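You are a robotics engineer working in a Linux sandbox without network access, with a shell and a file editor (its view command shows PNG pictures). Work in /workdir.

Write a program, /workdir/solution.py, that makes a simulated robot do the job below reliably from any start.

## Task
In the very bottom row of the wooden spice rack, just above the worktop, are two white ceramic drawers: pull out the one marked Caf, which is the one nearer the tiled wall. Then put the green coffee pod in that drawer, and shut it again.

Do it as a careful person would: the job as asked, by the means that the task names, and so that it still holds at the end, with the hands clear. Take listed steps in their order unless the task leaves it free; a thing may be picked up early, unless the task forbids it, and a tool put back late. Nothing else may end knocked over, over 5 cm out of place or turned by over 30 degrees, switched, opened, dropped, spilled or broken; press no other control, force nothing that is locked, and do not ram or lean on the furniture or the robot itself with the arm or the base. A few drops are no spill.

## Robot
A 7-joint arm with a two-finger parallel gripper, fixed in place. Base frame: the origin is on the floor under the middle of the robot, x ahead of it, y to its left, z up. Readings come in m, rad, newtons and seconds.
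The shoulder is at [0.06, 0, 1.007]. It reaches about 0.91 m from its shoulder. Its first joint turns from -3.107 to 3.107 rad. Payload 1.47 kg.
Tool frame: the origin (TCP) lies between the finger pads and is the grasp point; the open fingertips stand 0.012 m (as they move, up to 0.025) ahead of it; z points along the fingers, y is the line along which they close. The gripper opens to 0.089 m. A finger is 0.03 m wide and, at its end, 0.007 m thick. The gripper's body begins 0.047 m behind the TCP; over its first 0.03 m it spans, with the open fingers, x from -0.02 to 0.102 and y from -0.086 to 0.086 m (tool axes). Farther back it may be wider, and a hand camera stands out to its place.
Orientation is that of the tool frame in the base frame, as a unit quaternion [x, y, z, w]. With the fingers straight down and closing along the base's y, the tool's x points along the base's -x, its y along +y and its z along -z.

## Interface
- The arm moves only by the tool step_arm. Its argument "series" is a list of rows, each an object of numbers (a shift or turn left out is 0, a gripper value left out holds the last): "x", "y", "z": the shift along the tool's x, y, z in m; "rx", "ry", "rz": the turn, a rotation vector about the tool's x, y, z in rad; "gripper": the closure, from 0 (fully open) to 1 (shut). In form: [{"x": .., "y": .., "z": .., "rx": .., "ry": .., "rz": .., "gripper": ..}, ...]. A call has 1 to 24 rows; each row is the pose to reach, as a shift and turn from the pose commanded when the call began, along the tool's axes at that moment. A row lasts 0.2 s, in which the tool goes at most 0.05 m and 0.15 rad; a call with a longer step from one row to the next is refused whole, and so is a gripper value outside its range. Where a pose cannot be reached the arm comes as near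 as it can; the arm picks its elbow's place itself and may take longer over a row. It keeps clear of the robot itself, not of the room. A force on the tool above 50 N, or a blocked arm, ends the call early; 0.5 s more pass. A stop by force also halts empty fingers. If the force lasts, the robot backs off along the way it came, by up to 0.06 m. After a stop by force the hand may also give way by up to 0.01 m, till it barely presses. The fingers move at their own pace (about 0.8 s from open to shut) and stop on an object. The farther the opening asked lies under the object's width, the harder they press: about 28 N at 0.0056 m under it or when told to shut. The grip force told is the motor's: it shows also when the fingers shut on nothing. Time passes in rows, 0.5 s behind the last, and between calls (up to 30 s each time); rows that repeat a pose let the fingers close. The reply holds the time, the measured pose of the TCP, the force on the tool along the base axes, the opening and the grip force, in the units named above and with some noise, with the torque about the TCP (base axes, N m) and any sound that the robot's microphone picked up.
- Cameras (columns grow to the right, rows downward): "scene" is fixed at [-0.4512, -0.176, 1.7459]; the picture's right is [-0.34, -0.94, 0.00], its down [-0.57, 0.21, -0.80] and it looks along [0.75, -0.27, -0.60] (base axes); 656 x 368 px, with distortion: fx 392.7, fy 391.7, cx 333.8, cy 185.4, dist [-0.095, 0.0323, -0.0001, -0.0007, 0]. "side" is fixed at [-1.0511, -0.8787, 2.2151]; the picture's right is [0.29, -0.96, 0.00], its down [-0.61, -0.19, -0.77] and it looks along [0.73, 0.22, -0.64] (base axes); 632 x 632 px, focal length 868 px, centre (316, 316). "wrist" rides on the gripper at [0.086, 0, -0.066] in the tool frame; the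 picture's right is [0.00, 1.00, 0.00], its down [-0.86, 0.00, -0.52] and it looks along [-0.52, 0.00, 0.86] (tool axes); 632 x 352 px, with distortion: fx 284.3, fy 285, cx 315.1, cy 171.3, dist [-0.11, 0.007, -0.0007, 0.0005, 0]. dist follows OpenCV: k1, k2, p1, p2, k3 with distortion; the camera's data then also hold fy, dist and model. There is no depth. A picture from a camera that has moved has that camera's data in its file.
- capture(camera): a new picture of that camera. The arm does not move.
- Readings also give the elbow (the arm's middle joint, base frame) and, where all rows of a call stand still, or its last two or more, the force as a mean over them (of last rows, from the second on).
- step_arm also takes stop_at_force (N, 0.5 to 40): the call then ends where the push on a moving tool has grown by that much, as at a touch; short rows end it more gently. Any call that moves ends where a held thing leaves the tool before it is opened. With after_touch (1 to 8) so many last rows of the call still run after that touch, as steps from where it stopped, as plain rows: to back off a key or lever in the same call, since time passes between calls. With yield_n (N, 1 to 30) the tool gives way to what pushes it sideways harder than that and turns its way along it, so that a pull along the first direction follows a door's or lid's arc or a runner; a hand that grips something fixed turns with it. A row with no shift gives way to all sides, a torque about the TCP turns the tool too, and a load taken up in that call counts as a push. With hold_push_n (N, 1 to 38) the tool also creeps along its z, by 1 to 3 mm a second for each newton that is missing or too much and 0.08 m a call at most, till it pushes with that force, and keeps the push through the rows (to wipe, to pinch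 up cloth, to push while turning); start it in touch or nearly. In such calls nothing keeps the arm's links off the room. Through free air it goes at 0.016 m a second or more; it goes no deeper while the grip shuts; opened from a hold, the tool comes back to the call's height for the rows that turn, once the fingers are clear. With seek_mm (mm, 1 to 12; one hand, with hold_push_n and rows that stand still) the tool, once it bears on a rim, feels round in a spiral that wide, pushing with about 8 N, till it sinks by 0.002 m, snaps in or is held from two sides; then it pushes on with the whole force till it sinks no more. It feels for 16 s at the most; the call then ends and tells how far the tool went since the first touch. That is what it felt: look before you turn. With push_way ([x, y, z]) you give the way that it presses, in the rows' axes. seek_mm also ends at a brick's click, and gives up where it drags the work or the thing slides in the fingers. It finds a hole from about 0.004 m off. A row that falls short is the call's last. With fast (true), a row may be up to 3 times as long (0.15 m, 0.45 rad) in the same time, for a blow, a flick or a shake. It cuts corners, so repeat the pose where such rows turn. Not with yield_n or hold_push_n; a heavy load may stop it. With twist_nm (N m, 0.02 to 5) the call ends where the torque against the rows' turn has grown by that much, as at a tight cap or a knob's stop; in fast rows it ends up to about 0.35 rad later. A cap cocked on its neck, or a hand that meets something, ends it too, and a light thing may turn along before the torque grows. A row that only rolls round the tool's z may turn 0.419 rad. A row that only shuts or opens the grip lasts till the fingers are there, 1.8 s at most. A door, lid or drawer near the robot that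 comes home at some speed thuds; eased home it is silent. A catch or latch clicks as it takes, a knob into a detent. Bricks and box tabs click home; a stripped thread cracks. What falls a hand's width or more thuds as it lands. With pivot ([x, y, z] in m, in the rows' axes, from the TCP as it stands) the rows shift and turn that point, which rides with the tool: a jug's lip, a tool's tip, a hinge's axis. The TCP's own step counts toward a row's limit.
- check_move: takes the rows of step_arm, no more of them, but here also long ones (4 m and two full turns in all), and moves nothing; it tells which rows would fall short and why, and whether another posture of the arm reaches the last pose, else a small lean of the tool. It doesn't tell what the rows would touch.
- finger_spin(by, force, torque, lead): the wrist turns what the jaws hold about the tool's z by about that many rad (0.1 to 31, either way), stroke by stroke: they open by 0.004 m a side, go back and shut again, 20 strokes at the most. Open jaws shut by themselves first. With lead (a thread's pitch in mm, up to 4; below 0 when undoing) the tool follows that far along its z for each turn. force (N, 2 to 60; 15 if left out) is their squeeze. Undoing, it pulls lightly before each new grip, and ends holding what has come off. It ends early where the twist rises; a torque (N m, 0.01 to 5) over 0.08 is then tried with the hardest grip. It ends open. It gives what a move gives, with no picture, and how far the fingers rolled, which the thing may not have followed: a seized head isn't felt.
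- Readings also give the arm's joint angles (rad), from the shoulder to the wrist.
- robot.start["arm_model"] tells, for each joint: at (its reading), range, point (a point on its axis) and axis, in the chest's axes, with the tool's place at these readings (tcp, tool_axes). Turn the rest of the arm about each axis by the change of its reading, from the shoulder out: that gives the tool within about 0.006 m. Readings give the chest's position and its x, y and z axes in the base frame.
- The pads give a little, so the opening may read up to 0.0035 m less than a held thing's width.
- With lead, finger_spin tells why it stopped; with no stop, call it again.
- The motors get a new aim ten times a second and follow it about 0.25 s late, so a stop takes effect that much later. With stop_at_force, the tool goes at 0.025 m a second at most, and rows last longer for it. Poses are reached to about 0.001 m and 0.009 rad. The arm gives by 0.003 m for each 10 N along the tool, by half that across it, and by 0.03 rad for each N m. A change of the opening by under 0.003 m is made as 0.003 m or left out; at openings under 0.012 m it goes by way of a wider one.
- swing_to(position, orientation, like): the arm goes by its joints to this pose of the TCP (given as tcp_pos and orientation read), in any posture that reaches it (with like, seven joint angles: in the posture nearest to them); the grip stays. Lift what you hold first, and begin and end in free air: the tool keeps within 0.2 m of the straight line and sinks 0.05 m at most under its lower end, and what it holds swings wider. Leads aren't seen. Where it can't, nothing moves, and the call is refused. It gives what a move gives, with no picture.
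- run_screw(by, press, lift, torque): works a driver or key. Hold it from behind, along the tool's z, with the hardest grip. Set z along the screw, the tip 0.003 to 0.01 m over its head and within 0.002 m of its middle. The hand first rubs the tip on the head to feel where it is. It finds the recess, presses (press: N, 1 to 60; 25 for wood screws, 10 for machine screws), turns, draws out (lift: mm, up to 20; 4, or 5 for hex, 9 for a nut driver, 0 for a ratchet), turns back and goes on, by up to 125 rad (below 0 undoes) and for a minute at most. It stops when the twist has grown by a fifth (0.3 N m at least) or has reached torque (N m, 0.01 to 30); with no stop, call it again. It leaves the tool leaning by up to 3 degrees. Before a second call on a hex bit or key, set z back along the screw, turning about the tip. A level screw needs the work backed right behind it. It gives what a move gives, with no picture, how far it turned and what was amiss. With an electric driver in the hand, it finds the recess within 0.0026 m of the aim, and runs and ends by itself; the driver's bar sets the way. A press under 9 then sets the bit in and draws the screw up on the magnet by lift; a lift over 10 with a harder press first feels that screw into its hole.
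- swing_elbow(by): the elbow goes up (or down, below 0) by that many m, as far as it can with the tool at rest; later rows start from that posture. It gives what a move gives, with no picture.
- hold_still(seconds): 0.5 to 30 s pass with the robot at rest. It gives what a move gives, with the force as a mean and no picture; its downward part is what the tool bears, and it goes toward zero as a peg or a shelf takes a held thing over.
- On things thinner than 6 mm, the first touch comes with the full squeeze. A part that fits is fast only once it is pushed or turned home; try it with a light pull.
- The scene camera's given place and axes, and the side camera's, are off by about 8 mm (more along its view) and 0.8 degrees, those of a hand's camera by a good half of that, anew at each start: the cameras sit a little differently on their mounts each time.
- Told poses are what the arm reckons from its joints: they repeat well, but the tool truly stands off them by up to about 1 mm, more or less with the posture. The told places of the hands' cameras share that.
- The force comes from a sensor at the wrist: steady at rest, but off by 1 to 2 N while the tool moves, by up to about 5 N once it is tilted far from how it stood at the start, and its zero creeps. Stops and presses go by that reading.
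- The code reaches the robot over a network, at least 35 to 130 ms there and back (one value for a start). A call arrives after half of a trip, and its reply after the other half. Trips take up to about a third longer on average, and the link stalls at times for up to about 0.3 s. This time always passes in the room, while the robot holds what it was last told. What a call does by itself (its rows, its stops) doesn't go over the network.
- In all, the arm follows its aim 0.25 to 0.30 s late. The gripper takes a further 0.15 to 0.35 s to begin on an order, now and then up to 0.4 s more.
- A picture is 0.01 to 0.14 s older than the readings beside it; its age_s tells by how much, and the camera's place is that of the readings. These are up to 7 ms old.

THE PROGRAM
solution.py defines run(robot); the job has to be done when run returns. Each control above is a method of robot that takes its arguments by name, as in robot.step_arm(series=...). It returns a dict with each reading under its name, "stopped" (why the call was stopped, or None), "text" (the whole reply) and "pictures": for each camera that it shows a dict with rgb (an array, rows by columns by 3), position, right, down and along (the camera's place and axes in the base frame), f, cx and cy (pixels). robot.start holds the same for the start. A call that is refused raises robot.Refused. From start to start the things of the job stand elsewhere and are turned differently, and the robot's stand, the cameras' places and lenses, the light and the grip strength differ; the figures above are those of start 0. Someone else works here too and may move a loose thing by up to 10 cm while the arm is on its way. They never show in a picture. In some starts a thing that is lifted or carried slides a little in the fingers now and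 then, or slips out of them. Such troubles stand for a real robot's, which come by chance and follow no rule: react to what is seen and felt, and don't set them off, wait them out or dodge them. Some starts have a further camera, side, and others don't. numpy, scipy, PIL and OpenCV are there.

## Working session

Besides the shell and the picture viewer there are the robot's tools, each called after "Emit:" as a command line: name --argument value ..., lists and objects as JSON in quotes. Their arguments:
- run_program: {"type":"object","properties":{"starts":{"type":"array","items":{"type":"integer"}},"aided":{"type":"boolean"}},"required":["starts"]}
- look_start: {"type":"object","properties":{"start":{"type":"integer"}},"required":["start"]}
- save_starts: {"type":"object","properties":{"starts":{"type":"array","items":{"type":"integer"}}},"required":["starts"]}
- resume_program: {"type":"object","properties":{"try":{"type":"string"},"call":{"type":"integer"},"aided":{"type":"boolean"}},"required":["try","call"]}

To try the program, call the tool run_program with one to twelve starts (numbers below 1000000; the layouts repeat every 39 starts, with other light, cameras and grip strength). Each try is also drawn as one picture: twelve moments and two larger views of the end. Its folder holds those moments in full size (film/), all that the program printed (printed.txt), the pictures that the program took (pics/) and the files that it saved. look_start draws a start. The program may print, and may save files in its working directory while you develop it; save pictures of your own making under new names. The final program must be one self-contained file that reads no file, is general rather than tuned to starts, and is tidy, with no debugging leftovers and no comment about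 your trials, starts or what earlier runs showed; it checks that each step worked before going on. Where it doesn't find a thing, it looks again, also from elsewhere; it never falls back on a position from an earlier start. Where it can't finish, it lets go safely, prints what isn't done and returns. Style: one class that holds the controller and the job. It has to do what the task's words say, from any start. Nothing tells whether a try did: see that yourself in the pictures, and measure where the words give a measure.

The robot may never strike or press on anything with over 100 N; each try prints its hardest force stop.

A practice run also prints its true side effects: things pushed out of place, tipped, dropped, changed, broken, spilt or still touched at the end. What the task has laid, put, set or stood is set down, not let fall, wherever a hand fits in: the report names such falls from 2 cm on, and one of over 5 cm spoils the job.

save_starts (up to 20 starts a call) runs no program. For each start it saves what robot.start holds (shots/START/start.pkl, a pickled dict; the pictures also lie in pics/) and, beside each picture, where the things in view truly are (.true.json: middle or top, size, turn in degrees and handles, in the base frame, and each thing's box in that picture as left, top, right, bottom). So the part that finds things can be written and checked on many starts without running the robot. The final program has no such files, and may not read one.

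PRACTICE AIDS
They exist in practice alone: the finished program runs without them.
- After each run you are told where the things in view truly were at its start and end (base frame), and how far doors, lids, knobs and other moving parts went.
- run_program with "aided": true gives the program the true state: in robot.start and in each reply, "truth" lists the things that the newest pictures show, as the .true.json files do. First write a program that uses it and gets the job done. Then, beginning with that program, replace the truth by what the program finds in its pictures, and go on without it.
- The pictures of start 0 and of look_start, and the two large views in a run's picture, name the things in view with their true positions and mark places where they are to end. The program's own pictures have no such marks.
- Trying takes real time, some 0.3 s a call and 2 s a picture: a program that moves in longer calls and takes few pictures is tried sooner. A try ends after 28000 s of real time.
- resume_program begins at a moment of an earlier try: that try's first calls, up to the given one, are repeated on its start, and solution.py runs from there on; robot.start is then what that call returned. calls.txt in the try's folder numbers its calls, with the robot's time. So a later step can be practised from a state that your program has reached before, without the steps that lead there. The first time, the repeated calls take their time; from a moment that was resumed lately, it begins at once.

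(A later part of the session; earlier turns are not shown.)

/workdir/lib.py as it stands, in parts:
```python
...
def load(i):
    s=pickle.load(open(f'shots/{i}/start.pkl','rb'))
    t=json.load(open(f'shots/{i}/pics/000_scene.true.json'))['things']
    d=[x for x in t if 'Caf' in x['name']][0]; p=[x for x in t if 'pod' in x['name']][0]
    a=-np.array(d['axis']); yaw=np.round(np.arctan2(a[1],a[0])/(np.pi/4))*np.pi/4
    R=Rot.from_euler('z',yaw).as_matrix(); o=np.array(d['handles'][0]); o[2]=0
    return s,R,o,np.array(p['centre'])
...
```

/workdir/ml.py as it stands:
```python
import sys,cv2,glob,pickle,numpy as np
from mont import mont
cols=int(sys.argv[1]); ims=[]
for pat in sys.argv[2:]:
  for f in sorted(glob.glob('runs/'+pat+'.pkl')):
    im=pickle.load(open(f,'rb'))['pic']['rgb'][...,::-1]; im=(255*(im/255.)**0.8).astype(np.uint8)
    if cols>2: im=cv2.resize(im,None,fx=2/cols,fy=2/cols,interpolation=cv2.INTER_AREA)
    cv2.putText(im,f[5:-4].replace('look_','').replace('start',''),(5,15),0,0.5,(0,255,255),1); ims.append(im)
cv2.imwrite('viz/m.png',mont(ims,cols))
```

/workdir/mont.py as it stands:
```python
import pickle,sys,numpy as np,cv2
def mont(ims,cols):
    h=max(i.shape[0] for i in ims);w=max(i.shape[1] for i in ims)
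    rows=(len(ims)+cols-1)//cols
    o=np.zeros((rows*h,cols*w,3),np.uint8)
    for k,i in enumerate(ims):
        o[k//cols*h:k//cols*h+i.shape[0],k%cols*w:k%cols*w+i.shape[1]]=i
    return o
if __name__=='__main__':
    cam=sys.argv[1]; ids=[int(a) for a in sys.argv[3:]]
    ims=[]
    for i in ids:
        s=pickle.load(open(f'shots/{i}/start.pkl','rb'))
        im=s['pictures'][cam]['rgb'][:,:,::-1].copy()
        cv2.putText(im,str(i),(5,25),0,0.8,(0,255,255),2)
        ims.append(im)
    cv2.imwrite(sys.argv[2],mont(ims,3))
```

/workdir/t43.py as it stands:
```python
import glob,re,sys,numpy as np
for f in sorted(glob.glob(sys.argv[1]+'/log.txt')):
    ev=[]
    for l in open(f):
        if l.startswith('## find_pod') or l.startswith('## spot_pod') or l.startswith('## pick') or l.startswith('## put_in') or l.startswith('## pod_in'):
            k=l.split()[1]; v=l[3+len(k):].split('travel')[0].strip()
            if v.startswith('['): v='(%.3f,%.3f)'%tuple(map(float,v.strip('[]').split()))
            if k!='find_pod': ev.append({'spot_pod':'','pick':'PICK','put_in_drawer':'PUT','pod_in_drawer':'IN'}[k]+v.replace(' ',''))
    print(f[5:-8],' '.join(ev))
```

Emit:
run_program --starts '[203,224,216,210,196,214,204,221,201,215,220,217]'

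```text
start 203: the program ran to its end; ended at 180 s after 107 calls; force stops 0; side effects: none; picture: runs/024_start203/film.png
truly, at the start (base frame, m): ceramic drawer marked Caf middle [0.399, -0.7, 1.069], slid to 0.0 (shut 0.0, open 0.085); coffee pod middle [0.236, -0.67, 0.932], turned -173.0 degrees; spice jar middle [0.375, -0.495, 1.182], turned -94.0 degrees; ceramic drawer marked Cumin middle [0.398, -0.501, 1.413], slid to 0.0 (shut 0.0, open 0.085); spice jar middle [0.378, -0.556, 1.182], turned -95.0 degrees; spice jar middle [0.427, -0.493, 1.182], turned -93.0 degrees; ceramic drawer marked Sauge middle [0.398, -0.58, 1.413], slid to 0.0 (shut 0.0, open 0.085)
truly, at the end (base frame, m): ceramic drawer marked Caf middle [0.399, -0.7, 1.069], slid to -0.0 (shut 0.0, open 0.085); coffee pod middle [0.408, -0.743, 1.047], turned 140.0 degrees; spice jar middle [0.375, -0.495, 1.182], turned -94.0 degrees; spice jar middle [0.378, -0.556, 1.182], turned -95.0 degrees; spice jar middle [0.374, -0.621, 1.182], turned -95.0 degrees; dishwasher tablet middle [0.053, -0.71, 0.928], turned 172.0 degrees; ceramic drawer marked Th middle [0.399, -0.541, 1.069], slid to 0.0 (shut 0.0, open 0.085); spice jar middle [0.427, -0.493, 1.182], turned -93.0 degrees; spice jar middle [0.374, -0.685, 1.182], turned -103.0 degrees; spice jar middle [0.427, -0.56, 1.182], turned -77.0 degrees; dishwasher tablet middle [-0.037, -0.71, 0.928], turned 173.0 degrees; dishwasher tablet middle [0.008, -0.73, 0.928], turned -169.0 degrees; spice jar middle [0.428, -0.621, 1.182], turned -98.0 degrees; ceramic drawer marked Cumin middle [0.398, -0.501, 1.413], slid to 0.0 (shut 0.0, open 0.085); spice jar middle [0.379, -0.744, 1.182], turned -103.0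 degrees; ceramic drawer marked Sauge middle [0.398, -0.58, 1.413], slid to 0.0 (shut 0.0, open 0.085)
truly, parts that move: ceramic drawer marked Caf slides from 0 (shut) to 85 (open) mm: 0 at the start, 0 to 85 on the way, -0 at the end; ceramic drawer marked Cumin slides from 0 (shut) to 85 (open) mm: 0 at the start, 0 to 0 on the way, 0 at the end; ceramic drawer marked Sauge slides from 0 (shut) to 85 (open) mm: 0 at the start, 0 to 0 on the way, 0 at the end; ceramic drawer marked Th slides from 0 (shut) to 85 (open) mm: 0 at the start, 0 to 0 on the way, 0 at the end; ceramic drawer marked Tilleul slides from 0 (shut) to 85 (open) mm: 0 at the start, 0 to 0 on the way, 0 at the end; ceramic drawer marked Sel slides from 0 (shut) to 85 (open) mm: 0 at the start, 0 to 0 on the way, 0 at the end
RACK middle [ 0.399  -0.7005] yaw -0.04

start 224: the program ran to its end; ended at 175 s after 113 calls; force stops 0; side effects: none; picture: runs/024_start224/film.png
truly, at the start (base frame, m): ceramic drawer marked Caf middle [0.499, -0.6, 1.069], slid to 0.0 (shut 0.0, open 0.085); coffee pod middle [0.36, -0.597, 0.932], turned 60.0 degrees; spice jar middle [0.475, -0.395, 1.182], turned -94.0 degrees; ceramic drawer marked Cumin middle [0.498, -0.401, 1.413], slid to 0.0 (shut 0.0, open 0.085); spice jar middle [0.478, -0.456, 1.182], turned -95.0 degrees; spice jar middle [0.527, -0.393, 1.182], turned -93.0 degrees; ceramic drawer marked Sauge middle [0.498, -0.48, 1.413], slid to 0.0 (shut 0.0, open 0.085); spice jar middle [0.527, -0.46, 1.182], turned -77.0 degrees; ceramic drawer marked Sel middle [0.499, -0.441, 1.534], slid to 0.0 (shut 0.0, open 0.085); spice jar middle [0.474, -0.521, 1.182], turned -95.0 degrees; ceramic drawer marked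 Th middle [0.499, -0.441, 1.069], slid to 0.0 (shut 0.0, open 0.085); spice jar middle [0.528, -0.521, 1.182], turned -98.0 degrees
truly, at the end (base frame, m): ceramic drawer marked Caf middle [0.499, -0.6, 1.069], slid to -0.0 (shut 0.0, open 0.085); coffee pod middle [0.515, -0.642, 1.047], turned 38.0 degrees; spice jar middle [0.475, -0.395, 1.182], turned -94.0 degrees; spice jar middle [0.478, -0.456, 1.182], turned -95.0 degrees; spice jar middle [0.474, -0.521, 1.182], turned -95.0 degrees; dishwasher tablet middle [0.138, -0.61, 0.928], turned 172.0 degrees; ceramic drawer marked Th middle [0.499, -0.441, 1.069], slid to 0.0 (shut 0.0, open 0.085); spice jar middle [0.527, -0.393, 1.182], turned -93.0 degrees; spice jar middle [0.474, -0.585, 1.182], turned -103.0 degrees; spice jar middle [0.527, -0.46, 1.182], turned -77.0 degrees; dishwasher tablet middle [0.093, -0.63, 0.928], turned -169.0 degrees; spice jar middle [0.528, -0.521, 1.182], turned -98.0 degrees; dishwasher tablet middle [0.048, -0.61, 0.928], turned 173.0 degrees; ceramic drawer marked Cumin middle [0.498, -0.401, 1.413], slid to 0.0 (shut 0.0, open 0.085); spice jar middle [0.479, -0.644, 1.182], turned -103.0 degrees; ceramic drawer marked Sauge middle [0.498, -0.48, 1.413], slid to 0.0 (shut 0.0, open 0.085)
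truly, parts that move: ceramic drawer marked Caf slides from 0 (shut) to 85 (open) mm: 0 at the start, 0 to 84.9 on the way, -0 at the end; ceramic drawer marked Cumin slides from 0 (shut) to 85 (open) mm: 0 at the start, 0 to 0 on the way, 0 at the end; ceramic drawer marked Sauge slides from 0 (shut) to 85 (open) mm: 0 at the start, 0 to 0 on the way, 0 at the end; ceramic drawer marked Sel slides from 0 (shut) to 85 (open) mm: 0 at the start, 0 to 0 on the way, 0 at the end; ceramic drawer marked Th slides from 0 (shut) to 85 (open) mm: 0 at the start, 0 to 0 on the way, 0 at the end; ceramic drawer marked Tilleul slides from 0 (shut) to 85 (open) mm: 0 at the start, 0 to 0 on the way, 0 at the end
RACK middle [ 0.498  -0.6013] yaw -0.05

start 216: the program ran to its end; ended at 169 s after 108 calls; force stops 0; side effects: none; picture: runs/024_start216/film.png
truly, at the start (base frame, m): ceramic drawer marked Caf middle [0.399, -0.7, 1.069], slid to 0.0 (shut 0.0, open 0.085); coffee pod middle [0.231, -0.661, 0.932], turned 8.0 degrees; spice jar middle [0.375, -0.495, 1.182], turned -94.0 degrees; ceramic drawer marked Cumin middle [0.398, -0.501, 1.413], slid to 0.0 (shut 0.0, open 0.085); spice jar middle [0.378, -0.556, 1.182], turned -95.0 degrees; spice jar middle [0.427, -0.493, 1.182], turned -93.0 degrees; ceramic drawer marked Sauge middle [0.398, -0.58, 1.413], slid to 0.0 (shut 0.0, open 0.085)
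truly, at the end (base frame, m): ceramic drawer marked Caf middle [0.399, -0.7, 1.069], slid to -0.0 (shut 0.0, open 0.085); coffee pod middle [0.416, -0.738, 1.047], turned -29.0 degrees; spice jar middle [0.375, -0.495, 1.182], turned -94.0 degrees; spice jar middle [0.378, -0.556, 1.182], turned -95.0 degrees; spice jar middle [0.374, -0.621, 1.182], turned -95.0 degrees; dishwasher tablet middle [0.045, -0.71, 0.928], turned 172.0 degrees; ceramic drawer marked Th middle [0.399, -0.541, 1.069], slid to 0.0 (shut 0.0, open 0.085); spice jar middle [0.427, -0.493, 1.182], turned -93.0 degrees; spice jar middle [0.374, -0.685, 1.182], turned -103.0 degrees; spice jar middle [0.427, -0.56, 1.182], turned -77.0 degrees; dishwasher tablet middle [0.0, -0.73, 0.928], turned -169.0 degrees; dishwasher tablet middle [-0.045, -0.71, 0.928], turned 173.0 degrees; spice jar middle [0.428, -0.621, 1.182], turned -98.0 degrees; ceramic drawer marked Cumin middle [0.398, -0.501, 1.413], slid to 0.0 (shut 0.0, open 0.085); spice jar middle [0.379, -0.744, 1.182], turned -103.0 degrees; ceramic drawer marked Sauge middle [0.398, -0.58, 1.413], slid to 0.0 (shut 0.0, open 0.085)
truly, parts that move: ceramic drawer marked Caf slides from 0 (shut) to 85 (open) mm: 0 at the start, 0 to 85 on the way, -0 at the end; ceramic drawer marked Cumin slides from 0 (shut) to 85 (open) mm: 0 at the start, 0 to 0 on the way, 0 at the end; ceramic drawer marked Sauge slides from 0 (shut) to 85 (open) mm: 0 at the start, 0 to 0 on the way, 0 at the end; ceramic drawer marked Th slides from 0 (shut) to 85 (open) mm: 0 at the start, 0 to 0 on the way, 0 at the end; ceramic drawer marked Tilleul slides from 0 (shut) to 85 (open) mm: 0 at the start, 0 to 0 on the way, 0 at the end; ceramic drawer marked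 Sel slides from 0 (shut) to 85 (open) mm: 0 at the start, 0 to 0 on the way, 0 at the end
RACK middle [ 0.3982 -0.7011] yaw 0.12

start 210: the program ran to its end; ended at 142 s after 84 calls; force stops 0; side effects: none; picture: runs/024_start210/film.png
truly, at the start (base frame, m): ceramic drawer marked Caf middle [0.777, -0.212, 1.069], slid to 0.0 (shut 0.0, open 0.085); coffee pod middle [0.557, -0.266, 0.932], turned 49.0 degrees; spice jar middle [0.615, -0.085, 1.182], turned -49.0 degrees; ceramic drawer marked Cumin middle [0.636, -0.072, 1.413], slid to 0.0 (shut 0.0, open 0.085); spice jar middle [0.651, -0.047, 1.182], turned -48.0 degrees; microwave timer dial middle [0.626, 0.173, 1.351], turned to -0.0 degrees (shut 0.0, open 300.0); spice jar middle [0.66, -0.125, 1.182], turned -50.0 degrees; microwave power dial middle [0.626, 0.173, 1.466], turned to 180.0 degrees (shut 0.0, open 180.0); ceramic drawer marked Sauge middle [0.692, -0.128, 1.413], slid to 0.0 (shut 0.0, open 0.085); spice jar middle [0.698, -0.094, 1.182], turned -32.0 degrees; ceramic drawer marked Sel middle [0.664, -0.1, 1.534], slid to 0.0 (shut 0.0, open 0.085); oven temperature dial middle [0.627, 0.205, 1.129], turned to 0.0 degrees (shut 0.0, open 260.0); ceramic drawer marked Th middle [0.664, -0.1, 1.069], slid to 0.0 (shut 0.0, open 0.085); spice jar middle [0.704, -0.174, 1.182], turned -50.0 degrees
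truly, at the end (base frame, m): ceramic drawer marked Caf middle [0.777, -0.212, 1.069], slid to -0.0 (shut 0.0, open 0.085); coffee pod middle [0.816, -0.227, 1.047], turned 21.0 degrees; spice jar middle [0.615, -0.085, 1.182], turned -49.0 degrees; spice jar middle [0.66, -0.125, 1.182], turned -50.0 degrees; spice jar middle [0.704, -0.174, 1.182], turned -50.0 degrees; dishwasher tablet middle [0.436, -0.507, 0.928], turned -143.0 degrees; spice jar middle [0.651, -0.047, 1.182], turned -48.0 degrees; ceramic drawer marked Th middle [0.664, -0.1, 1.069], slid to 0.0 (shut 0.0, open 0.085); spice jar middle [0.749, -0.219, 1.182], turned -57.0 degrees; spice jar middle [0.698, -0.094, 1.182], turned -32.0 degrees; spice jar middle [0.742, -0.137, 1.182], turned -53.0 degrees; dishwasher tablet middle [0.419, -0.553, 0.928], turned -124.0 degrees; ceramic drawer marked Cumin middle [0.636, -0.072, 1.413], slid to 0.0 (shut 0.0, open 0.085); spice jar middle [0.794, -0.257, 1.182], turned -58.0 degrees; dishwasher tablet middle [0.373, -0.57, 0.928], turned -142.0 degrees; ceramic drawer marked Sauge middle [0.692, -0.128, 1.413], slid to 0.0 (shut 0.0, open 0.085)
truly, parts that move: ceramic drawer marked Caf slides from 0 (shut) to 85 (open) mm: 0 at the start, 0 to 85 on the way, -0 at the end; ceramic drawer marked Cumin slides from 0 (shut) to 85 (open) mm: 0 at the start, 0 to 0 on the way, 0 at the end; microwave timer dial turns from 0 (shut) to 300 (open) degrees: -0 at the start, -0 to -0 on the way, -0 at the end; microwave power dial turns from 0 (shut) to 180 (open) degrees: 180 at the start, 180 to 180 on the way, 180 at the end; ceramic drawer marked Sauge slides from 0 (shut) to 85 (open) mm: 0 at the start, 0 to 0 on the way, 0 at the end; ceramic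 drawer marked Sel slides from 0 (shut) to 85 (open) mm: 0 at the start, 0 to 0 on the way, 0 at the end; oven temperature dial turns from 0 (shut) to 260 (open) degrees: 0 at the start, 0 to 0 on the way, 0 at the end; ceramic drawer marked Th slides from 0 (shut) to 85 (open) mm: 0 at the start, 0 to 0 on the way, 0 at the end
RACK middle [ 0.7754 -0.211 ] yaw 45.23

start 196: the program ran to its end; ended at 144 s after 92 calls; force stops 0; side effects: none; picture: runs/024_start196/film.png
truly, at the start (base frame, m): ceramic drawer marked Caf middle [0.499, -0.6, 1.069], slid to 0.0 (shut 0.0, open 0.085); coffee pod middle [0.201, -0.558, 0.932], turned 33.0 degrees
truly, at the end (base frame, m): ceramic drawer marked Caf middle [0.499, -0.6, 1.069], slid to -0.0 (shut 0.0, open 0.085); coffee pod middle [0.518, -0.644, 1.047], turned -12.0 degrees; spice jar middle [0.475, -0.395, 1.182], turned -94.0 degrees; spice jar middle [0.478, -0.456, 1.182], turned -95.0 degrees; spice jar middle [0.474, -0.521, 1.182], turned -95.0 degrees; ceramic drawer marked Th middle [0.499, -0.441, 1.069], slid to 0.0 (shut 0.0, open 0.085); dishwasher tablet middle [0.126, -0.61, 0.928], turned 172.0 degrees; spice jar middle [0.527, -0.393, 1.182], turned -93.0 degrees; spice jar middle [0.474, -0.585, 1.182], turned -103.0 degrees; spice jar middle [0.527, -0.46, 1.182], turned -77.0 degrees; spice jar middle [0.528, -0.521, 1.182], turned -98.0 degrees; dishwasher tablet middle [0.081, -0.63, 0.928], turned -169.0 degrees; dishwasher tablet middle [0.036, -0.61, 0.928], turned 173.0 degrees; ceramic drawer marked Cumin middle [0.498, -0.401, 1.413], slid to 0.0 (shut 0.0, open 0.085); spice jar middle [0.479, -0.644, 1.182], turned -103.0 degrees; ceramic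 drawer marked Sauge middle [0.498, -0.48, 1.413], slid to 0.0 (shut 0.0, open 0.085)
truly, parts that move: ceramic drawer marked Caf slides from 0 (shut) to 85 (open) mm: 0 at the start, 0 to 85 on the way, -0 at the end; ceramic drawer marked Sauge slides from 0 (shut) to 85 (open) mm: 0 at the start, 0 to 0 on the way, 0 at the end; ceramic drawer marked Th slides from 0 (shut) to 85 (open) mm: 0 at the start, 0 to 0 on the way, 0 at the end; ceramic drawer marked Tilleul slides from 0 (shut) to 85 (open) mm: 0 at the start, 0 to 0 on the way, 0 at the end; ceramic drawer marked Cumin slides from 0 (shut) to 85 (open) mm: 0 at the start, 0 to 0 on the way, 0 at the end
RACK middle [ 0.4975 -0.6   ] yaw 0.11

start 214: the program ran to its end; ended at 149 s after 93 calls; force stops 0; side effects: none; picture: runs/024_start214/film.png
truly, at the start (base frame, m): ceramic drawer marked Caf middle [0.499, -0.6, 1.069], slid to 0.0 (shut 0.0, open 0.085); coffee pod middle [0.105, -0.548, 0.932], turned -169.0 degrees; ceramic drawer marked Cumin middle [0.498, -0.401, 1.413], slid to 0.0 (shut 0.0, open 0.085); spice jar middle [0.475, -0.395, 1.182], turned -94.0 degrees; spice jar middle [0.527, -0.393, 1.182], turned -93.0 degrees; ceramic drawer marked Sauge middle [0.498, -0.48, 1.413], slid to 0.0 (shut 0.0, open 0.085); spice jar middle [0.478, -0.456, 1.182], turned -95.0 degrees; microwave timer dial middle [0.664, -0.221, 1.351], turned to -0.0 degrees (shut 0.0, open 300.0); ceramic drawer marked Sel middle [0.499, -0.441, 1.534], slid to 0.0 (shut 0.0, open 0.085); microwave power dial middle [0.664, -0.221, 1.466], turned to 180.0 degrees (shut 0.0, open 180.0); spice jar middle [0.527, -0.46, 1.182], turned -77.0 degrees; spice jar middle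 [0.476, -0.404, 1.657], turned -88.0 degrees; spice jar middle [0.474, -0.521, 1.182], turned -95.0 degrees
truly, at the end (base frame, m): ceramic drawer marked Caf middle [0.499, -0.6, 1.069], slid to -0.0 (shut 0.0, open 0.085); coffee pod middle [0.513, -0.64, 1.047], turned -148.0 degrees; spice jar middle [0.475, -0.395, 1.182], turned -94.0 degrees; spice jar middle [0.478, -0.456, 1.182], turned -95.0 degrees; spice jar middle [0.474, -0.521, 1.182], turned -95.0 degrees; ceramic drawer marked Th middle [0.499, -0.441, 1.069], slid to 0.0 (shut 0.0, open 0.085); spice jar middle [0.474, -0.585, 1.182], turned -103.0 degrees; spice jar middle [0.527, -0.393, 1.182], turned -93.0 degrees; dishwasher tablet middle [0.116, -0.61, 0.928], turned 172.0 degrees; spice jar middle [0.527, -0.46, 1.182], turned -77.0 degrees; spice jar middle [0.528, -0.521, 1.182], turned -98.0 degrees; dishwasher tablet middle [0.071, -0.63, 0.928], turned -169.0 degrees; dishwasher tablet middle [0.026, -0.61, 0.928], turned 173.0 degrees; ceramic drawer marked Cumin middle [0.498, -0.401, 1.413], slid to 0.0 (shut 0.0, open 0.085); spice jar middle [0.479, -0.644, 1.182], turned -103.0 degrees; ceramic drawer marked Sauge middle [0.498, -0.48, 1.413], slid to 0.0 (shut 0.0, open 0.085)
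truly, parts that move: ceramic drawer marked Caf slides from 0 (shut) to 85 (open) mm: 0 at the start, 0 to 85 on the way, -0 at the end; ceramic drawer marked Cumin slides from 0 (shut) to 85 (open) mm: 0 at the start, 0 to 0 on the way, 0 at the end; ceramic drawer marked Sauge slides from 0 (shut) to 85 (open) mm: 0 at the start, 0 to 0 on the way, 0 at the end; microwave timer dial turns from 0 (shut) to 300 (open) degrees: -0 at the start, -0 to -0 on the way, -0 at the end; ceramic drawer marked Sel slides from 0 (shut) to 85 (open) mm: 0 at the start, 0 to 0 on the way, 0 at the end; microwave power dial turns from 0 (shut) to 180 (open) degrees: 180 at the start, 180 to 180 on the way, 180 at the end; ceramic drawer marked Th slides from 0 (shut) to 85 (open) mm: 0 at the start, 0 to 0 on the way, 0 at the end; ceramic drawer marked Tilleul slides from 0 (shut) to 85 (open) mm: 0 at the start, 0 to 0 on the way, 0 at the end
RACK middle [ 0.4993 -0.6012] yaw 0.24

start 204: the program ran to its end; ended at 142 s after 90 calls; force stops 0; side effects: none; picture: runs/024_start204/film.png
truly, at the start (base frame, m): ceramic drawer marked Caf middle [0.777, -0.212, 1.069], slid to 0.0 (shut 0.0, open 0.085); coffee pod middle [0.233, -0.218, 0.932], turned -139.0 degrees
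truly, at the end (base frame, m): ceramic drawer marked Caf middle [0.777, -0.212, 1.069], slid to -0.0 (shut 0.0, open 0.085); coffee pod middle [0.819, -0.227, 1.047], turned -91.0 degrees; spice jar middle [0.615, -0.085, 1.182], turned -49.0 degrees; spice jar middle [0.66, -0.125, 1.182], turned -50.0 degrees; spice jar middle [0.704, -0.174, 1.182], turned -50.0 degrees; spice jar middle [0.651, -0.047, 1.182], turned -48.0 degrees; ceramic drawer marked Th middle [0.664, -0.1, 1.069], slid to 0.0 (shut 0.0, open 0.085); spice jar middle [0.749, -0.219, 1.182], turned -57.0 degrees; spice jar middle [0.698, -0.094, 1.182], turned -32.0 degrees; dishwasher tablet middle [0.51, -0.494, 0.928], turned -143.0 degrees; spice jar middle [0.742, -0.137, 1.182], turned -53.0 degrees; dishwasher tablet middle [0.492, -0.54, 0.928], turned -124.0 degrees; dishwasher tablet middle [0.446, -0.558, 0.928], turned -142.0 degrees; ceramic drawer marked Cumin middle [0.636, -0.072, 1.413], slid to 0.0 (shut 0.0, open 0.085); spice jar middle [0.794, -0.257, 1.182], turned -58.0 degrees; ceramic drawer marked Sauge middle [0.692, -0.128, 1.413], slid to 0.0 (shut 0.0, open 0.085)
truly, parts that move: ceramic drawer marked Caf slides from 0 (shut) to 85 (open) mm: 0 at the start, 0 to 85 on the way, -0 at the end; ceramic drawer marked Cumin slides from 0 (shut) to 85 (open) mm: 0 at the start, 0 to 0 on the way, 0 at the end; ceramic drawer marked Sauge slides from 0 (shut) to 85 (open) mm: 0 at the start, 0 to 0 on the way, 0 at the end; ceramic drawer marked Th slides from 0 (shut) to 85 (open) mm: 0 at the start, 0 to 0 on the way, 0 at the end; ceramic drawer marked Tilleul slides from 0 (shut) to 85 (open) mm: 0 at the start, 0 to 0 on the way, 0 at the end; dishwasher program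 dial turns from 0 (shut) to 240 (open) degrees: 0 at the start, 0 to 0 on the way, 0 at the end; plate drawer slides from 0 (shut) to 410 (open) mm: 0 at the start, 0 to 0 on the way, 0 at the end; dishwasher start button slides from 0 (shut) to 2 (open) mm: -0 at the start, -0 to -0 on the way, -0 at the end
RACK middle [ 0.7759 -0.2108] yaw 45.12

start 221: the program ran to its end; ended at 161 s after 104 calls; force stops 0; side effects: none; picture: runs/024_start221/film.png
truly, at the start (base frame, m): ceramic drawer marked Caf middle [0.777, -0.212, 1.069], slid to 0.0 (shut 0.0, open 0.085); coffee pod middle [0.216, -0.463, 0.932], turned 160.0 degrees; spice jar middle [0.615, -0.085, 1.182], turned -49.0 degrees; ceramic drawer marked Cumin middle [0.636, -0.072, 1.413], slid to 0.0 (shut 0.0, open 0.085); spice jar middle [0.66, -0.125, 1.182], turned -50.0 degrees
truly, at the end (base frame, m): ceramic drawer marked Caf middle [0.777, -0.212, 1.069], slid to -0.0 (shut 0.0, open 0.085); coffee pod middle [0.816, -0.232, 1.047], turned 68.0 degrees; spice jar middle [0.615, -0.085, 1.182], turned -49.0 degrees; spice jar middle [0.66, -0.125, 1.182], turned -50.0 degrees; spice jar middle [0.704, -0.174, 1.182], turned -50.0 degrees; ceramic drawer marked Th middle [0.664, -0.1, 1.069], slid to 0.0 (shut 0.0, open 0.085); spice jar middle [0.651, -0.047, 1.182], turned -48.0 degrees; spice jar middle [0.749, -0.219, 1.182], turned -57.0 degrees; spice jar middle [0.698, -0.094, 1.182], turned -32.0 degrees; dishwasher tablet middle [0.447, -0.517, 0.928], turned -143.0 degrees; spice jar middle [0.742, -0.137, 1.182], turned -53.0 degrees; ceramic drawer marked Cumin middle [0.636, -0.072, 1.413], slid to 0.0 (shut 0.0, open 0.085); dishwasher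 tablet middle [0.429, -0.563, 0.928], turned -124.0 degrees; spice jar middle [0.794, -0.257, 1.182], turned -58.0 degrees; ceramic drawer marked Sauge middle [0.692, -0.128, 1.413], slid to 0.0 (shut 0.0, open 0.085); spice jar middle [0.787, -0.178, 1.182], turned -48.0 degrees
truly, parts that move: ceramic drawer marked Caf slides from 0 (shut) to 85 (open) mm: 0 at the start, 0 to 85 on the way, -0 at the end; ceramic drawer marked Cumin slides from 0 (shut) to 85 (open) mm: 0 at the start, 0 to 0 on the way, 0 at the end; ceramic drawer marked Sauge slides from 0 (shut) to 85 (open) mm: 0 at the start, 0 to 0 on the way, 0 at the end; ceramic drawer marked Th slides from 0 (shut) to 85 (open) mm: 0 at the start, 0 to 0 on the way, 0 at the end; ceramic drawer marked Tilleul slides from 0 (shut) to 85 (open) mm: 0 at the start, 0 to 0 on the way, 0 at the end; ceramic drawer marked Sel slides from 0 (shut) to 85 (open) mm: 0 at the start, 0 to 0 on the way, 0 at the end; plate drawer slides from 0 (shut) to 410 (open) mm: 0 at the start, 0 to 0 on the way, 0 at the end
RACK middle [ 0.7779 -0.2137] yaw 44.87

start 201: the program ran to its end; ended at 137 s after 86 calls; force stops 0; side effects: none; picture: runs/024_start201/film.png
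truly, at the start (base frame, m): ceramic drawer marked Caf middle [0.777, -0.212, 1.069], slid to 0.0 (shut 0.0, open 0.085); coffee pod middle [0.251, -0.357, 0.932], turned 63.0 degrees
truly, at the end (base frame, m): ceramic drawer marked Caf middle [0.777, -0.212, 1.069], slid to -0.0 (shut 0.0, open 0.085); coffee pod middle [0.811, -0.232, 1.047], turned -4.0 degrees; spice jar middle [0.615, -0.085, 1.182], turned -49.0 degrees; spice jar middle [0.66, -0.125, 1.182], turned -50.0 degrees; spice jar middle [0.704, -0.174, 1.182], turned -50.0 degrees; ceramic drawer marked Th middle [0.664, -0.1, 1.069], slid to 0.0 (shut 0.0, open 0.085); spice jar middle [0.651, -0.047, 1.182], turned -48.0 degrees; spice jar middle [0.749, -0.219, 1.182], turned -57.0 degrees; dishwasher tablet middle [0.514, -0.49, 0.928], turned -143.0 degrees; spice jar middle [0.698, -0.094, 1.182], turned -32.0 degrees; spice jar middle [0.742, -0.137, 1.182], turned -53.0 degrees; dishwasher tablet middle [0.497, -0.536, 0.928], turned -124.0 degrees; dishwasher tablet middle [0.451, -0.553, 0.928], turned -142.0 degrees; ceramic drawer marked Cumin middle [0.636, -0.072, 1.413], slid to 0.0 (shut 0.0, open 0.085); spice jar middle [0.794, -0.257, 1.182], turned -58.0 degrees; ceramic drawer marked Sauge middle [0.692, -0.128, 1.413], slid to 0.0 (shut 0.0, open 0.085)
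truly, parts that move: ceramic drawer marked Caf slides from 0 (shut) to 85 (open) mm: 0 at the start, 0 to 85 on the way, -0 at the end; ceramic drawer marked Cumin slides from 0 (shut) to 85 (open) mm: 0 at the start, 0 to 0 on the way, 0 at the end; ceramic drawer marked Sauge slides from 0 (shut) to 85 (open) mm: 0 at the start, 0 to 0 on the way, 0 at the end; ceramic drawer marked Th slides from 0 (shut) to 85 (open) mm: 0 at the start, 0 to 0 on the way, 0 at the end; ceramic drawer marked Tilleul slides from 0 (shut) to 85 (open) mm: 0 at the start, 0 to 0 on the way, 0 at the end; plate drawer slides from 0 (shut) to 410 (open) mm: 0 at the start, 0 to 0 on the way, 0 at the end; dishwasher program dial turns from 0 (shut) to 240 (open) degrees: 0 at the start, 0 to 0 on the way, 0 at the end
RACK middle [ 0.7764 -0.2132] yaw 45.15

start 215: the program ran to its end; ended at 145 s after 85 calls; force stops 0; side effects: none; picture: runs/024_start215/film.png
truly, at the start (base frame, m): ceramic drawer marked Caf middle [0.742, -0.248, 1.069], slid to 0.0 (shut 0.0, open 0.085); coffee pod middle [0.258, -0.455, 0.932], turned -139.0 degrees; spice jar middle [0.58, -0.12, 1.182], turned -49.0 degrees; ceramic drawer marked Cumin middle [0.601, -0.108, 1.413], slid to 0.0 (shut 0.0, open 0.085); spice jar middle [0.615, -0.082, 1.182], turned -48.0 degrees; spice jar middle [0.625, -0.161, 1.182], turned -50.0 degrees; ceramic drawer marked Sauge middle [0.656, -0.163, 1.413], slid to 0.0 (shut 0.0, open 0.085); spice jar middle [0.663, -0.129, 1.182], turned -32.0 degrees; ceramic drawer marked Sel middle [0.629, -0.135, 1.534], slid to 0.0 (shut 0.0, open 0.085); spice jar middle [0.668, -0.21, 1.182], turned -50.0 degrees; ceramic drawer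 marked Th middle [0.629, -0.135, 1.069], slid to 0.0 (shut 0.0, open 0.085); microwave timer dial middle [0.59, 0.137, 1.351], turned to -0.0 degrees (shut 0.0, open 300.0)
truly, at the end (base frame, m): ceramic drawer marked Caf middle [0.742, -0.248, 1.069], slid to -0.0 (shut 0.0, open 0.085); coffee pod middle [0.734, -0.259, 1.047], turned -179.0 degrees; spice jar middle [0.58, -0.12, 1.182], turned -49.0 degrees; spice jar middle [0.625, -0.161, 1.182], turned -50.0 degrees; spice jar middle [0.668, -0.21, 1.182], turned -50.0 degrees; spice jar middle [0.615, -0.082, 1.182], turned -48.0 degrees; ceramic drawer marked Th middle [0.629, -0.135, 1.069], slid to 0.0 (shut 0.0, open 0.085); spice jar middle [0.714, -0.254, 1.182], turned -57.0 degrees; spice jar middle [0.663, -0.129, 1.182], turned -32.0 degrees; dishwasher tablet middle [0.468, -0.537, 0.928], turned -143.0 degrees; spice jar middle [0.706, -0.172, 1.182], turned -53.0 degrees; dishwasher tablet middle [0.45, -0.582, 0.928], turned -124.0 degrees; ceramic drawer marked Cumin middle [0.601, -0.108, 1.413], slid to 0.0 (shut 0.0, open 0.085); dishwasher tablet middle [0.404, -0.6, 0.928], turned -142.0 degrees; spice jar middle [0.759, -0.293, 1.182], turned -58.0 degrees; ceramic drawer marked Sauge middle [0.656, -0.163, 1.413], slid to 0.0 (shut 0.0, open 0.085)
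truly, parts that move: ceramic drawer marked Caf slides from 0 (shut) to 85 (open) mm: 0 at the start, 0 to 85 on the way, -0 at the end; ceramic drawer marked Cumin slides from 0 (shut) to 85 (open) mm: 0 at the start, 0 to 0 on the way, 0 at the end; ceramic drawer marked Sauge slides from 0 (shut) to 85 (open) mm: 0 at the start, 0 to 0 on the way, 0 at the end; ceramic drawer marked Sel slides from 0 (shut) to 85 (open) mm: 0 at the start, 0 to 0 on the way, 0 at the end; ceramic drawer marked Th slides from 0 (shut) to 85 (open) mm: 0 at the start, 0 to 0 on the way, 0 at the end; microwave timer dial turns from 0 (shut) to 300 (open) degrees: -0 at the start, -0 to -0 on the way, -0 at the end; ceramic drawer marked Tilleul slides from 0 (shut) to 85 (open) mm: 0 at the start, 0 to 0 on the way, 0 at the end; plate drawer slides from 0 (shut) to 410 (open) mm: 0 at the start, 0 to 0 on the way, 0 at the end
RACK middle [ 0.7419 -0.2477] yaw 45.11

start 220: the program ran to its end; ended at 140 s after 88 calls; force stops 0; side effects: none; picture: runs/024_start220/film.png
truly, at the start (base frame, m): ceramic drawer marked Caf middle [0.812, -0.177, 1.069], slid to 0.0 (shut 0.0, open 0.085); coffee pod middle [0.549, -0.168, 0.932], turned 118.0 degrees; spice jar middle [0.651, -0.05, 1.182], turned -49.0 degrees; ceramic drawer marked Cumin middle [0.671, -0.037, 1.413], slid to 0.0 (shut 0.0, open 0.085); spice jar middle [0.696, -0.09, 1.182], turned -50.0 degrees; spice jar middle [0.686, -0.012, 1.182], turned -48.0 degrees; ceramic drawer marked Sauge middle [0.727, -0.093, 1.413], slid to 0.0 (shut 0.0, open 0.085)
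truly, at the end (base frame, m): ceramic drawer marked Caf middle [0.812, -0.177, 1.069], slid to -0.0 (shut 0.0, open 0.085); coffee pod middle [0.851, -0.195, 1.047], turned 79.0 degrees; spice jar middle [0.651, -0.05, 1.182], turned -49.0 degrees; spice jar middle [0.696, -0.09, 1.182], turned -50.0 degrees; spice jar middle [0.739, -0.139, 1.182], turned -50.0 degrees; ceramic drawer marked Th middle [0.7, -0.065, 1.069], slid to 0.0 (shut 0.0, open 0.085); spice jar middle [0.686, -0.012, 1.182], turned -48.0 degrees; spice jar middle [0.784, -0.184, 1.182], turned -57.0 degrees; spice jar middle [0.733, -0.058, 1.182], turned -32.0 degrees; dishwasher tablet middle [0.536, -0.468, 0.928], turned -143.0 degrees; spice jar middle [0.777, -0.102, 1.182], turned -53.0 degrees; dishwasher tablet middle [0.518, -0.514, 0.928], turned -124.0 degrees; ceramic drawer marked Cumin middle [0.671, -0.037, 1.413], slid to 0.0 (shut 0.0, open 0.085); spice jar middle [0.829, -0.222, 1.182], turned -58.0 degrees; dishwasher tablet middle [0.472, -0.532, 0.928], turned -142.0 degrees; ceramic drawer marked Sauge middle [0.727, -0.093, 1.413], slid to 0.0 (shut 0.0, open 0.085)
truly, parts that move: ceramic drawer marked Caf slides from 0 (shut) to 85 (open) mm: 0 at the start, 0 to 85 on the way, -0 at the end; ceramic drawer marked Cumin slides from 0 (shut) to 85 (open) mm: 0 at the start, 0 to 0 on the way, 0 at the end; ceramic drawer marked Sauge slides from 0 (shut) to 85 (open) mm: 0 at the start, 0 to 0 on the way, 0 at the end; ceramic drawer marked Th slides from 0 (shut) to 85 (open) mm: 0 at the start, 0 to 0 on the way, 0 at the end; ceramic drawer marked Tilleul slides from 0 (shut) to 85 (open) mm: 0 at the start, 0 to 0 on the way, 0 at the end; ceramic drawer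 marked Sel slides from 0 (shut) to 85 (open) mm: 0 at the start, 0 to 0 on the way, 0 at the end
RACK middle [ 0.8132 -0.1777] yaw 44.92

start 217: the program ran to its end; ended at 147 s after 95 calls; force stops 0; side effects: none; picture: runs/024_start217/film.png
truly, at the start (base frame, m): ceramic drawer marked Caf middle [0.499, -0.6, 1.069], slid to 0.0 (shut 0.0, open 0.085); coffee pod middle [0.313, -0.246, 0.932], turned -110.0 degrees
truly, at the end (base frame, m): ceramic drawer marked Caf middle [0.499, -0.6, 1.069], slid to -0.0 (shut 0.0, open 0.085); coffee pod middle [0.507, -0.634, 1.047], turned -71.0 degrees; spice jar middle [0.475, -0.395, 1.182], turned -94.0 degrees; spice jar middle [0.478, -0.456, 1.182], turned -95.0 degrees; spice jar middle [0.474, -0.521, 1.182], turned -95.0 degrees; dishwasher tablet middle [0.05, -0.546, 0.928], turned 172.0 degrees; spice jar middle [0.527, -0.393, 1.182], turned -93.0 degrees; ceramic drawer marked Th middle [0.499, -0.441, 1.069], slid to 0.0 (shut 0.0, open 0.085); spice jar middle [0.474, -0.585, 1.182], turned -103.0 degrees; spice jar middle [0.527, -0.46, 1.182], turned -77.0 degrees; dishwasher tablet middle [0.005, -0.566, 0.928], turned -169.0 degrees; spice jar middle [0.528, -0.521, 1.182], turned -98.0 degrees; dishwasher tablet middle [-0.04, -0.546, 0.928], turned 173.0 degrees; ceramic drawer marked Cumin middle [0.498, -0.401, 1.413], slid to 0.0 (shut 0.0, open 0.085); spice jar middle [0.479, -0.644, 1.182], turned -103.0 degrees; ceramic drawer marked Sauge middle [0.498, -0.48, 1.413], slid to 0.0 (shut 0.0, open 0.085)
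truly, parts that move: ceramic drawer marked Caf slides from 0 (shut) to 85 (open) mm: 0 at the start, 0 to 85 on the way, -0 at the end; ceramic drawer marked Sauge slides from 0 (shut) to 85 (open) mm: 0 at the start, 0 to 0 on the way, 0 at the end; ceramic drawer marked Cumin slides from 0 (shut) to 85 (open) mm: 0 at the start, 0 to 0 on the way, 0 at the end; ceramic drawer marked Th slides from 0 (shut) to 85 (open) mm: 0 at the start, 0 to 0 on the way, 0 at the end; ceramic drawer marked Tilleul slides from 0 (shut) to 85 (open) mm: 0 at the start, 0 to 0 on the way, 0 at the end; dishwasher start button slides from 0 (shut) to 2 (open) mm: -0 at the start, -0 to -0 on the way, -0 at the end; dishwasher program dial turns from 0 (shut) to 240 (open) degrees: 0 at the start, 0 to 0 on the way, 0 at the end
RACK middle [ 0.4998 -0.5995] yaw 0.06
```

```bash
cd /workdir && python3 t43.py 'runs/024_*' | cut -c1-260; sed -n '/## pick/,/## pod_in/p' runs/024_start215/log.txt | cut -c1-250; python3 ml.py 2 'runs/024_start215/look_*pod_in_drawer' 
```

```text
024_start196 (-0.221,0.042) (-0.222,0.043) (-0.220,0.044) PICK(195,0) PUTTrue (0.011,-0.045) INTrue
024_start201 (-0.389,0.269) (-0.395,0.271) (-0.396,0.270) (-0.396,0.272) PICK(225,0) PUTTrue (0.002,-0.038) INTrue
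024_start203 (-0.085,0.032) (-0.086,0.031) (-0.084,0.030) PICK(150,-10) (-0.209,0.207) (-0.213,0.207) (-0.213,0.206) PICK(195,0) PUTTrue (0.001,-0.043) INTrue
024_start204 (-0.309,0.379) (-0.309,0.382) (-0.309,0.380) PICK(120,0) PUTTrue (0.010,-0.039) INTrue
024_start210 (-0.116,0.119) (-0.114,0.119) (-0.112,0.120) PICK(195,0) PUTTrue (0.009,-0.037) INTrue
024_start214 (-0.315,0.055) (-0.316,0.056) (-0.315,0.054) PICK(135,0) PUTTrue (0.006,-0.040) INTrue
024_start215 (-0.409,0.196) (-0.411,0.197) (-0.410,0.196) PICK(195,0) PUTTrue (0.006,-0.046) INTrue
024_start216 (-0.091,0.040) (-0.092,0.040) (-0.089,0.039) PICK(165,-10) (-0.210,0.203) (-0.166,0.149) (-0.161,0.151) (-0.159,0.152) PICK(195,0) PUTTrue (0.009,-0.038) INTrue
024_start217 None (-0.110,0.354) (-0.107,0.356) (-0.107,0.354) PICK(135,0) PUTTrue (0.000,-0.033) INTrue
024_start220 (-0.101,0.196) (-0.102,0.196) (-0.100,0.197) PICK(210,0) PUTTrue (0.007,-0.039) INTrue
024_start221 (-0.493,0.219) (-0.496,0.220) None PICKNone (-0.410,0.264) (-0.419,0.266) (-0.419,0.265) (-0.418,0.269) PICK(240,0) PUTTrue (0.006,-0.041) INTrue
024_start224 (-0.062,0.004) (-0.063,0.004) (-0.061,0.001) PICK(120,-10) (-0.167,0.111) (-0.168,0.110) (-0.166,0.112) PICK(195,0) PUTTrue (0.009,-0.042) INTrue
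## pick (195, 0) travel 0.0850 cpu 0.2
   leg [-0.94 -0.09 -0.36  1.81 -0.03  1.42  0.8 ] [-0.93 -0.09 -0.36  1.81 -0.03  1.42  0.8 ] dev 0.01 True
   leg [-0.75  0.07 -0.18  1.55  0.11  1.28  1.32] [-0.73  0.07 -0.21  1.54  0.1   1.29  1.32] dev 0.03 True
   leg [-0.56  0.22  0.    1.3   0.24  1.15  1.85] [-0.5   0.22 -0.07  1.3   0.26  1.15  1.84] dev 0.07 True
swing t=78.5 p=[-0.045   0.0506  1.1997] z=[ 0.32 -0.4  -0.86] F=[0.1 0.4 0.2] gap=0.0328 q=[-0.5  0.2 -0.1  1.3  0.3  1.2  1.8] ->True 
glide t=88.1 p=[-0.0028 -0.0245  1.0754] z=[ 0.31 -0.4  -0.86] F=[ 0.4 -0.1  0. ] gap=0.0328 q=[-0.5  0.5 -0.   1.3  0.3  0.9  1.8] ->True 
grip t=89.3 p=[-0.003  -0.0245  1.0755] z=[ 0.31 -0.4  -0.86] F=[0.4 0.1 0. ] gap=0.0424 q=[-0.5  0.5 -0.   1.3  0.3  0.9  1.8] ->None 
glide t=96.9 p=[-0.0453  0.0502  1.1993] z=[ 0.31 -0.4  -0.86] F=[0.4 0.1 0.4] gap=0.0424 q=[-0.5  0.2 -0.   1.3  0.3  1.1  1.8] ->True 
## put_in_drawer True travel 0.0850 cpu 0.1
   leg [-0.57 -0.02 -0.07  1.44  0.27  1.26  1.8 ] [-0.56 -0.02 -0.08  1.44  0.27  1.26  1.8 ] dev 0.01 True
   leg [-0.56 -0.03 -0.04  1.59  0.21  1.    1.03] [-0.53 -0.02 -0.07  1.59  0.21  1.    1.03] dev 0.03 True
   leg [-0.55 -0.03  0.    1.74  0.15  0.74  0.27] [-0.49 -0.04 -0.06  1.74  0.15  0.74  0.26] dev 0.06 True
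swing t=103.1 p=[-0.0699  0.0706  1.1901] z=[ 0.25 -0.6  -0.76] F=[ 0.3 -0.   0.1] gap=0.0424 q=[-0.5 -0.  -0.1  1.7  0.1  0.7  0.3] ->True 
## spot_pod [ 0.0063 -0.0456] travel 0.0850 cpu 0.0
## pod_in_drawer True travel 0.0850 cpu 0.1Traceback (most recent call last):
  File "/workdir/ml.py", line 9, in <module>
    cv2.imwrite('viz/m.png',mont(ims,cols))
                            ~~~~^^^^^^^^^^
  File "/workdir/mont.py", line 3, in mont
    h=max(i.shape[0] for i in ims);w=max(i.shape[1] for i in ims)
ValueError: max() iterable argument is empty
```

```bash
cd /workdir && ls runs/024_start215/ runs/024_start215/film; cat ml.py; sed -n '/## pod_in/,$p' runs/024_start215/log.txt | cut -c1-220 | grep -v "^   leg"
```

```text
runs/024_start215/:
calls.txt
film
film.png
log.txt
look_01_find_rack.pkl
look_02_survey_rack.pkl
look_03_survey_rack.pkl
look_04_survey_rack.pkl
look_05_find_pod.pkl
look_06_measure_travel.pkl
look_07_measure_travel.pkl
look_08_spot_pod_near.pkl
look_09_spot_pod_near.pkl
look_10_pod_in_drawer.pkl
look_11_measure_travel.pkl
look_12_measure_travel.pkl
pics
printed.txt
solution.py

runs/024_start215/film:
00_0s.png
01_6s.png
02_18s.png
03_28s.png
04_41s.png
05_53s.png
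06_70s.png
07_85s.png
08_103s.png
09_117s.png
10_132s.png
11_145s.png
import sys,cv2,glob,pickle,numpy as np
from mont import mont
cols=int(sys.argv[1]); ims=[]
for pat in sys.argv[2:]:
  for f in sorted(glob.glob('runs/'+pat+'.pkl')):
    im=pickle.load(open(f,'rb'))['pic']['rgb'][...,::-1]; im=(255*(im/255.)**0.8).astype(np.uint8)
    if cols>2: im=cv2.resize(im,None,fx=2/cols,fy=2/cols,interpolation=cv2.INTER_AREA)
    cv2.putText(im,f[5:-4].replace('look_','').replace('start',''),(5,15),0,0.5,(0,255,255),1); ims.append(im)
cv2.imwrite('viz/m.png',mont(ims,cols))
## pod_in_drawer True travel 0.0850 cpu 0.1
grip t=106.0 p=[-0.0702  0.0703  1.1903] z=[ 0.25 -0.6  -0.76] F=[ 0.1 -0.1  0.4] gap=0.0889 q=[-0.5 -0.  -0.1  1.7  0.1  0.7  0.3] ->None 
swing t=112.5 p=[-0.1481  0.0362  1.0666] z=[ 0.87 -0.5  -0.  ] F=[ 0.4 -0.3  0. ] gap=0.0889 q=[-1.   0.3  0.   1.9  1.8  1.3 -0.7] ->True 
glide t=113.4 p=[-0.1478  0.0363  1.0668] z=[ 0.87 -0.5  -0.  ] F=[ 0.4 -0.4  0.2] gap=0.0889 q=[-1.   0.3  0.   1.9  1.8  1.3 -0.7] ->True 
## drawer_travel 0.08500000000000009 travel 0.0850 cpu 0.1
## measure_travel None travel 0.0850 cpu 0.1
grip t=116.2 p=[-0.1479  0.0363  1.0668] z=[ 0.87 -0.5  -0.  ] F=[ 0.5 -0.4  0.1] gap=0.04 q=[-1.   0.3  0.   1.9  1.8  1.3 -0.7] ->None 
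glide t=117.2 p=[-0.1214  0.021   1.0662] z=[ 0.87 -0.5   0.  ] F=[ 0.7 -0.1  0.2] gap=0.04 q=[-1.   0.4  0.   1.9  1.8  1.3 -0.7] ->True 
glide t=119.1 p=[-0.0952  0.0063  1.0662] z=[ 0.87 -0.5  -0.  ] F=[ 0.4 -0.1  0.4] gap=0.04 q=[-0.9  0.4  0.1  1.8  1.8  1.2 -0.7] ->True 
grip t=120.6 p=[-0.0959  0.0061  1.0654] z=[ 0.87 -0.5  -0.  ] F=[0.4 0.1 0.7] gap=0.0172 q=[-0.9  0.4  0.   1.8  1.8  1.2 -0.7] ->None 
glide t=124.2 p=[-0.0259  0.0062  1.0653] z=[ 0.86 -0.5  -0.  ] F=[ 0.1 -1.6  0.1] gap=0.0172 q=[-0.8  0.4  0.1  1.8  1.9  1.1 -0.7] ->True 
glide t=132.4 p=[-0.0107  0.006   1.0654] z=[ 0.86 -0.5  -0.  ] F=[-0.9 -0.5  0.3] gap=0.0172 q=[-0.8  0.4  0.1  1.8  1.9  1.1 -0.7] ->False stopped in row 10: the force on the tool changed by as much as was asked; the c
grip t=133.9 p=[-0.0107  0.0066  1.0667] z=[ 0.87 -0.5   0.  ] F=[ 0.6 -0.4  0.3] gap=0.0395 q=[-0.8  0.4  0.1  1.8  1.9  1.1 -0.7] ->None 
glide t=135.2 p=[-0.0622  0.0363  1.0656] z=[ 0.87 -0.5  -0.  ] F=[0.5 0.1 0.2] gap=0.0395 q=[-0.9  0.3  0.1  2.   1.9  1.2 -0.7] ->True 
grip t=136.8 p=[-0.0625  0.0364  1.0658] z=[ 0.87 -0.5   0.  ] F=[ 0.6 -0.1  0.3] gap=0.0889 q=[-0.9  0.3  0.1  2.   1.9  1.2 -0.7] ->None 
glide t=137.7 p=[-0.0625  0.0364  1.0658] z=[ 0.87 -0.5   0.  ] F=[ 0.6 -0.3  0.3] gap=0.0889 q=[-0.9  0.3  0.1  2.   1.9  1.2 -0.7] ->True 
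## drawer_travel -0.0004999999999999918 travel 0.0000 cpu 0.0
## measure_travel None travel 0.0000 cpu 0.1
grip t=139.8 p=[-0.0625  0.0364  1.0658] z=[ 0.87 -0.5   0.  ] F=[ 0.5 -0.2  0.3] gap=0.0889 q=[-0.9  0.3  0.1  2.   1.9  1.2 -0.7] ->None 
swing t=145.2 p=[-0.2403  0.2003  1.2004] z=[-0.   -0.35 -0.94] F=[ 0.4 -0.   0.3] gap=0.0889 q=[-0.8 -0.3  0.   1.8  0.   1.3  1.5] ->True 
```

```bash
cd /workdir && python3 - <<'E'
import cv2,pickle,numpy as np
from mont import mont
d='runs/024_start215/'
ims=[cv2.imread(d+'film/'+n) for n in ('08_103s.png','09_117s.png')]
ims+=[pickle.load(open(d+n,'rb'))['pic']['rgb'][...,::-1] for n in ('look_10_pod_in_drawer.pkl','look_11_measure_travel.pkl')]
cv2.imwrite('viz/m.png',mont([(255*(i/255.)**.7).astype(np.uint8) for i in ims],2))
E
```

```text
(no output)
```

View /workdir/viz/m.png

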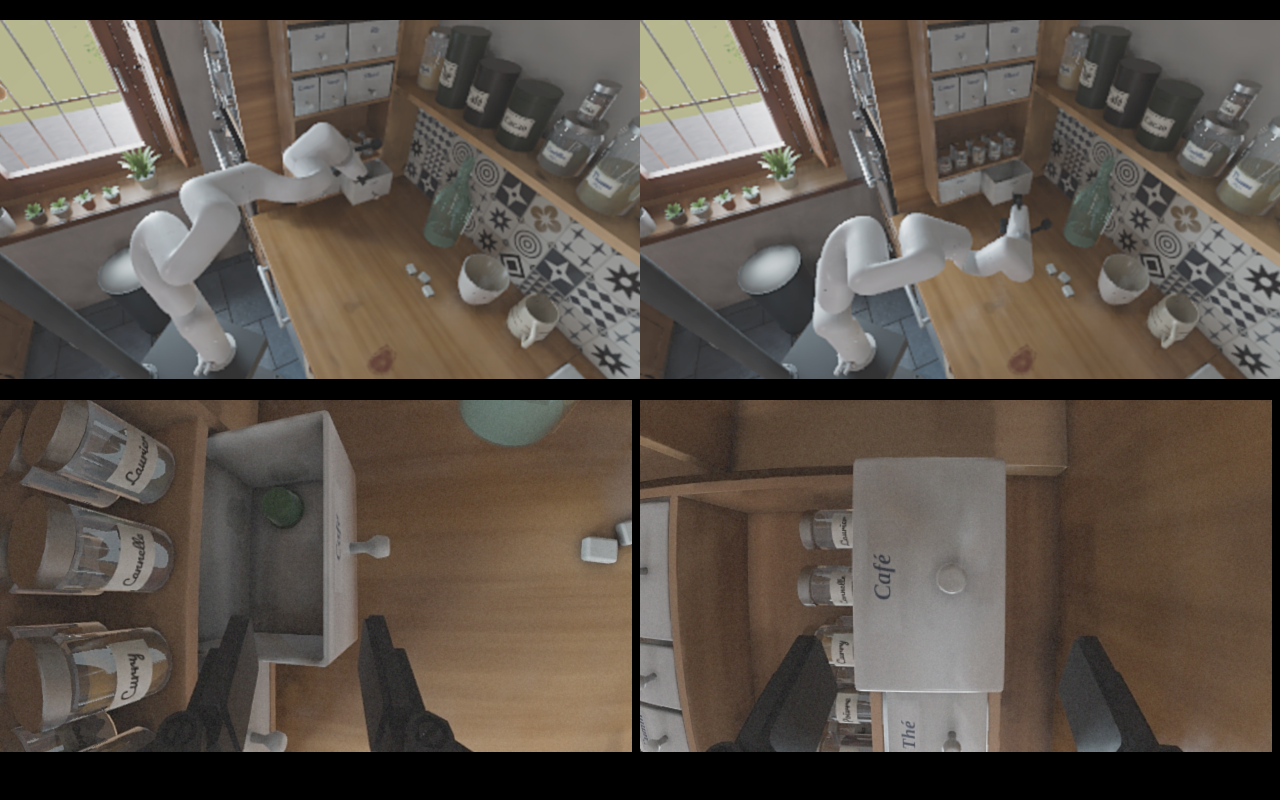

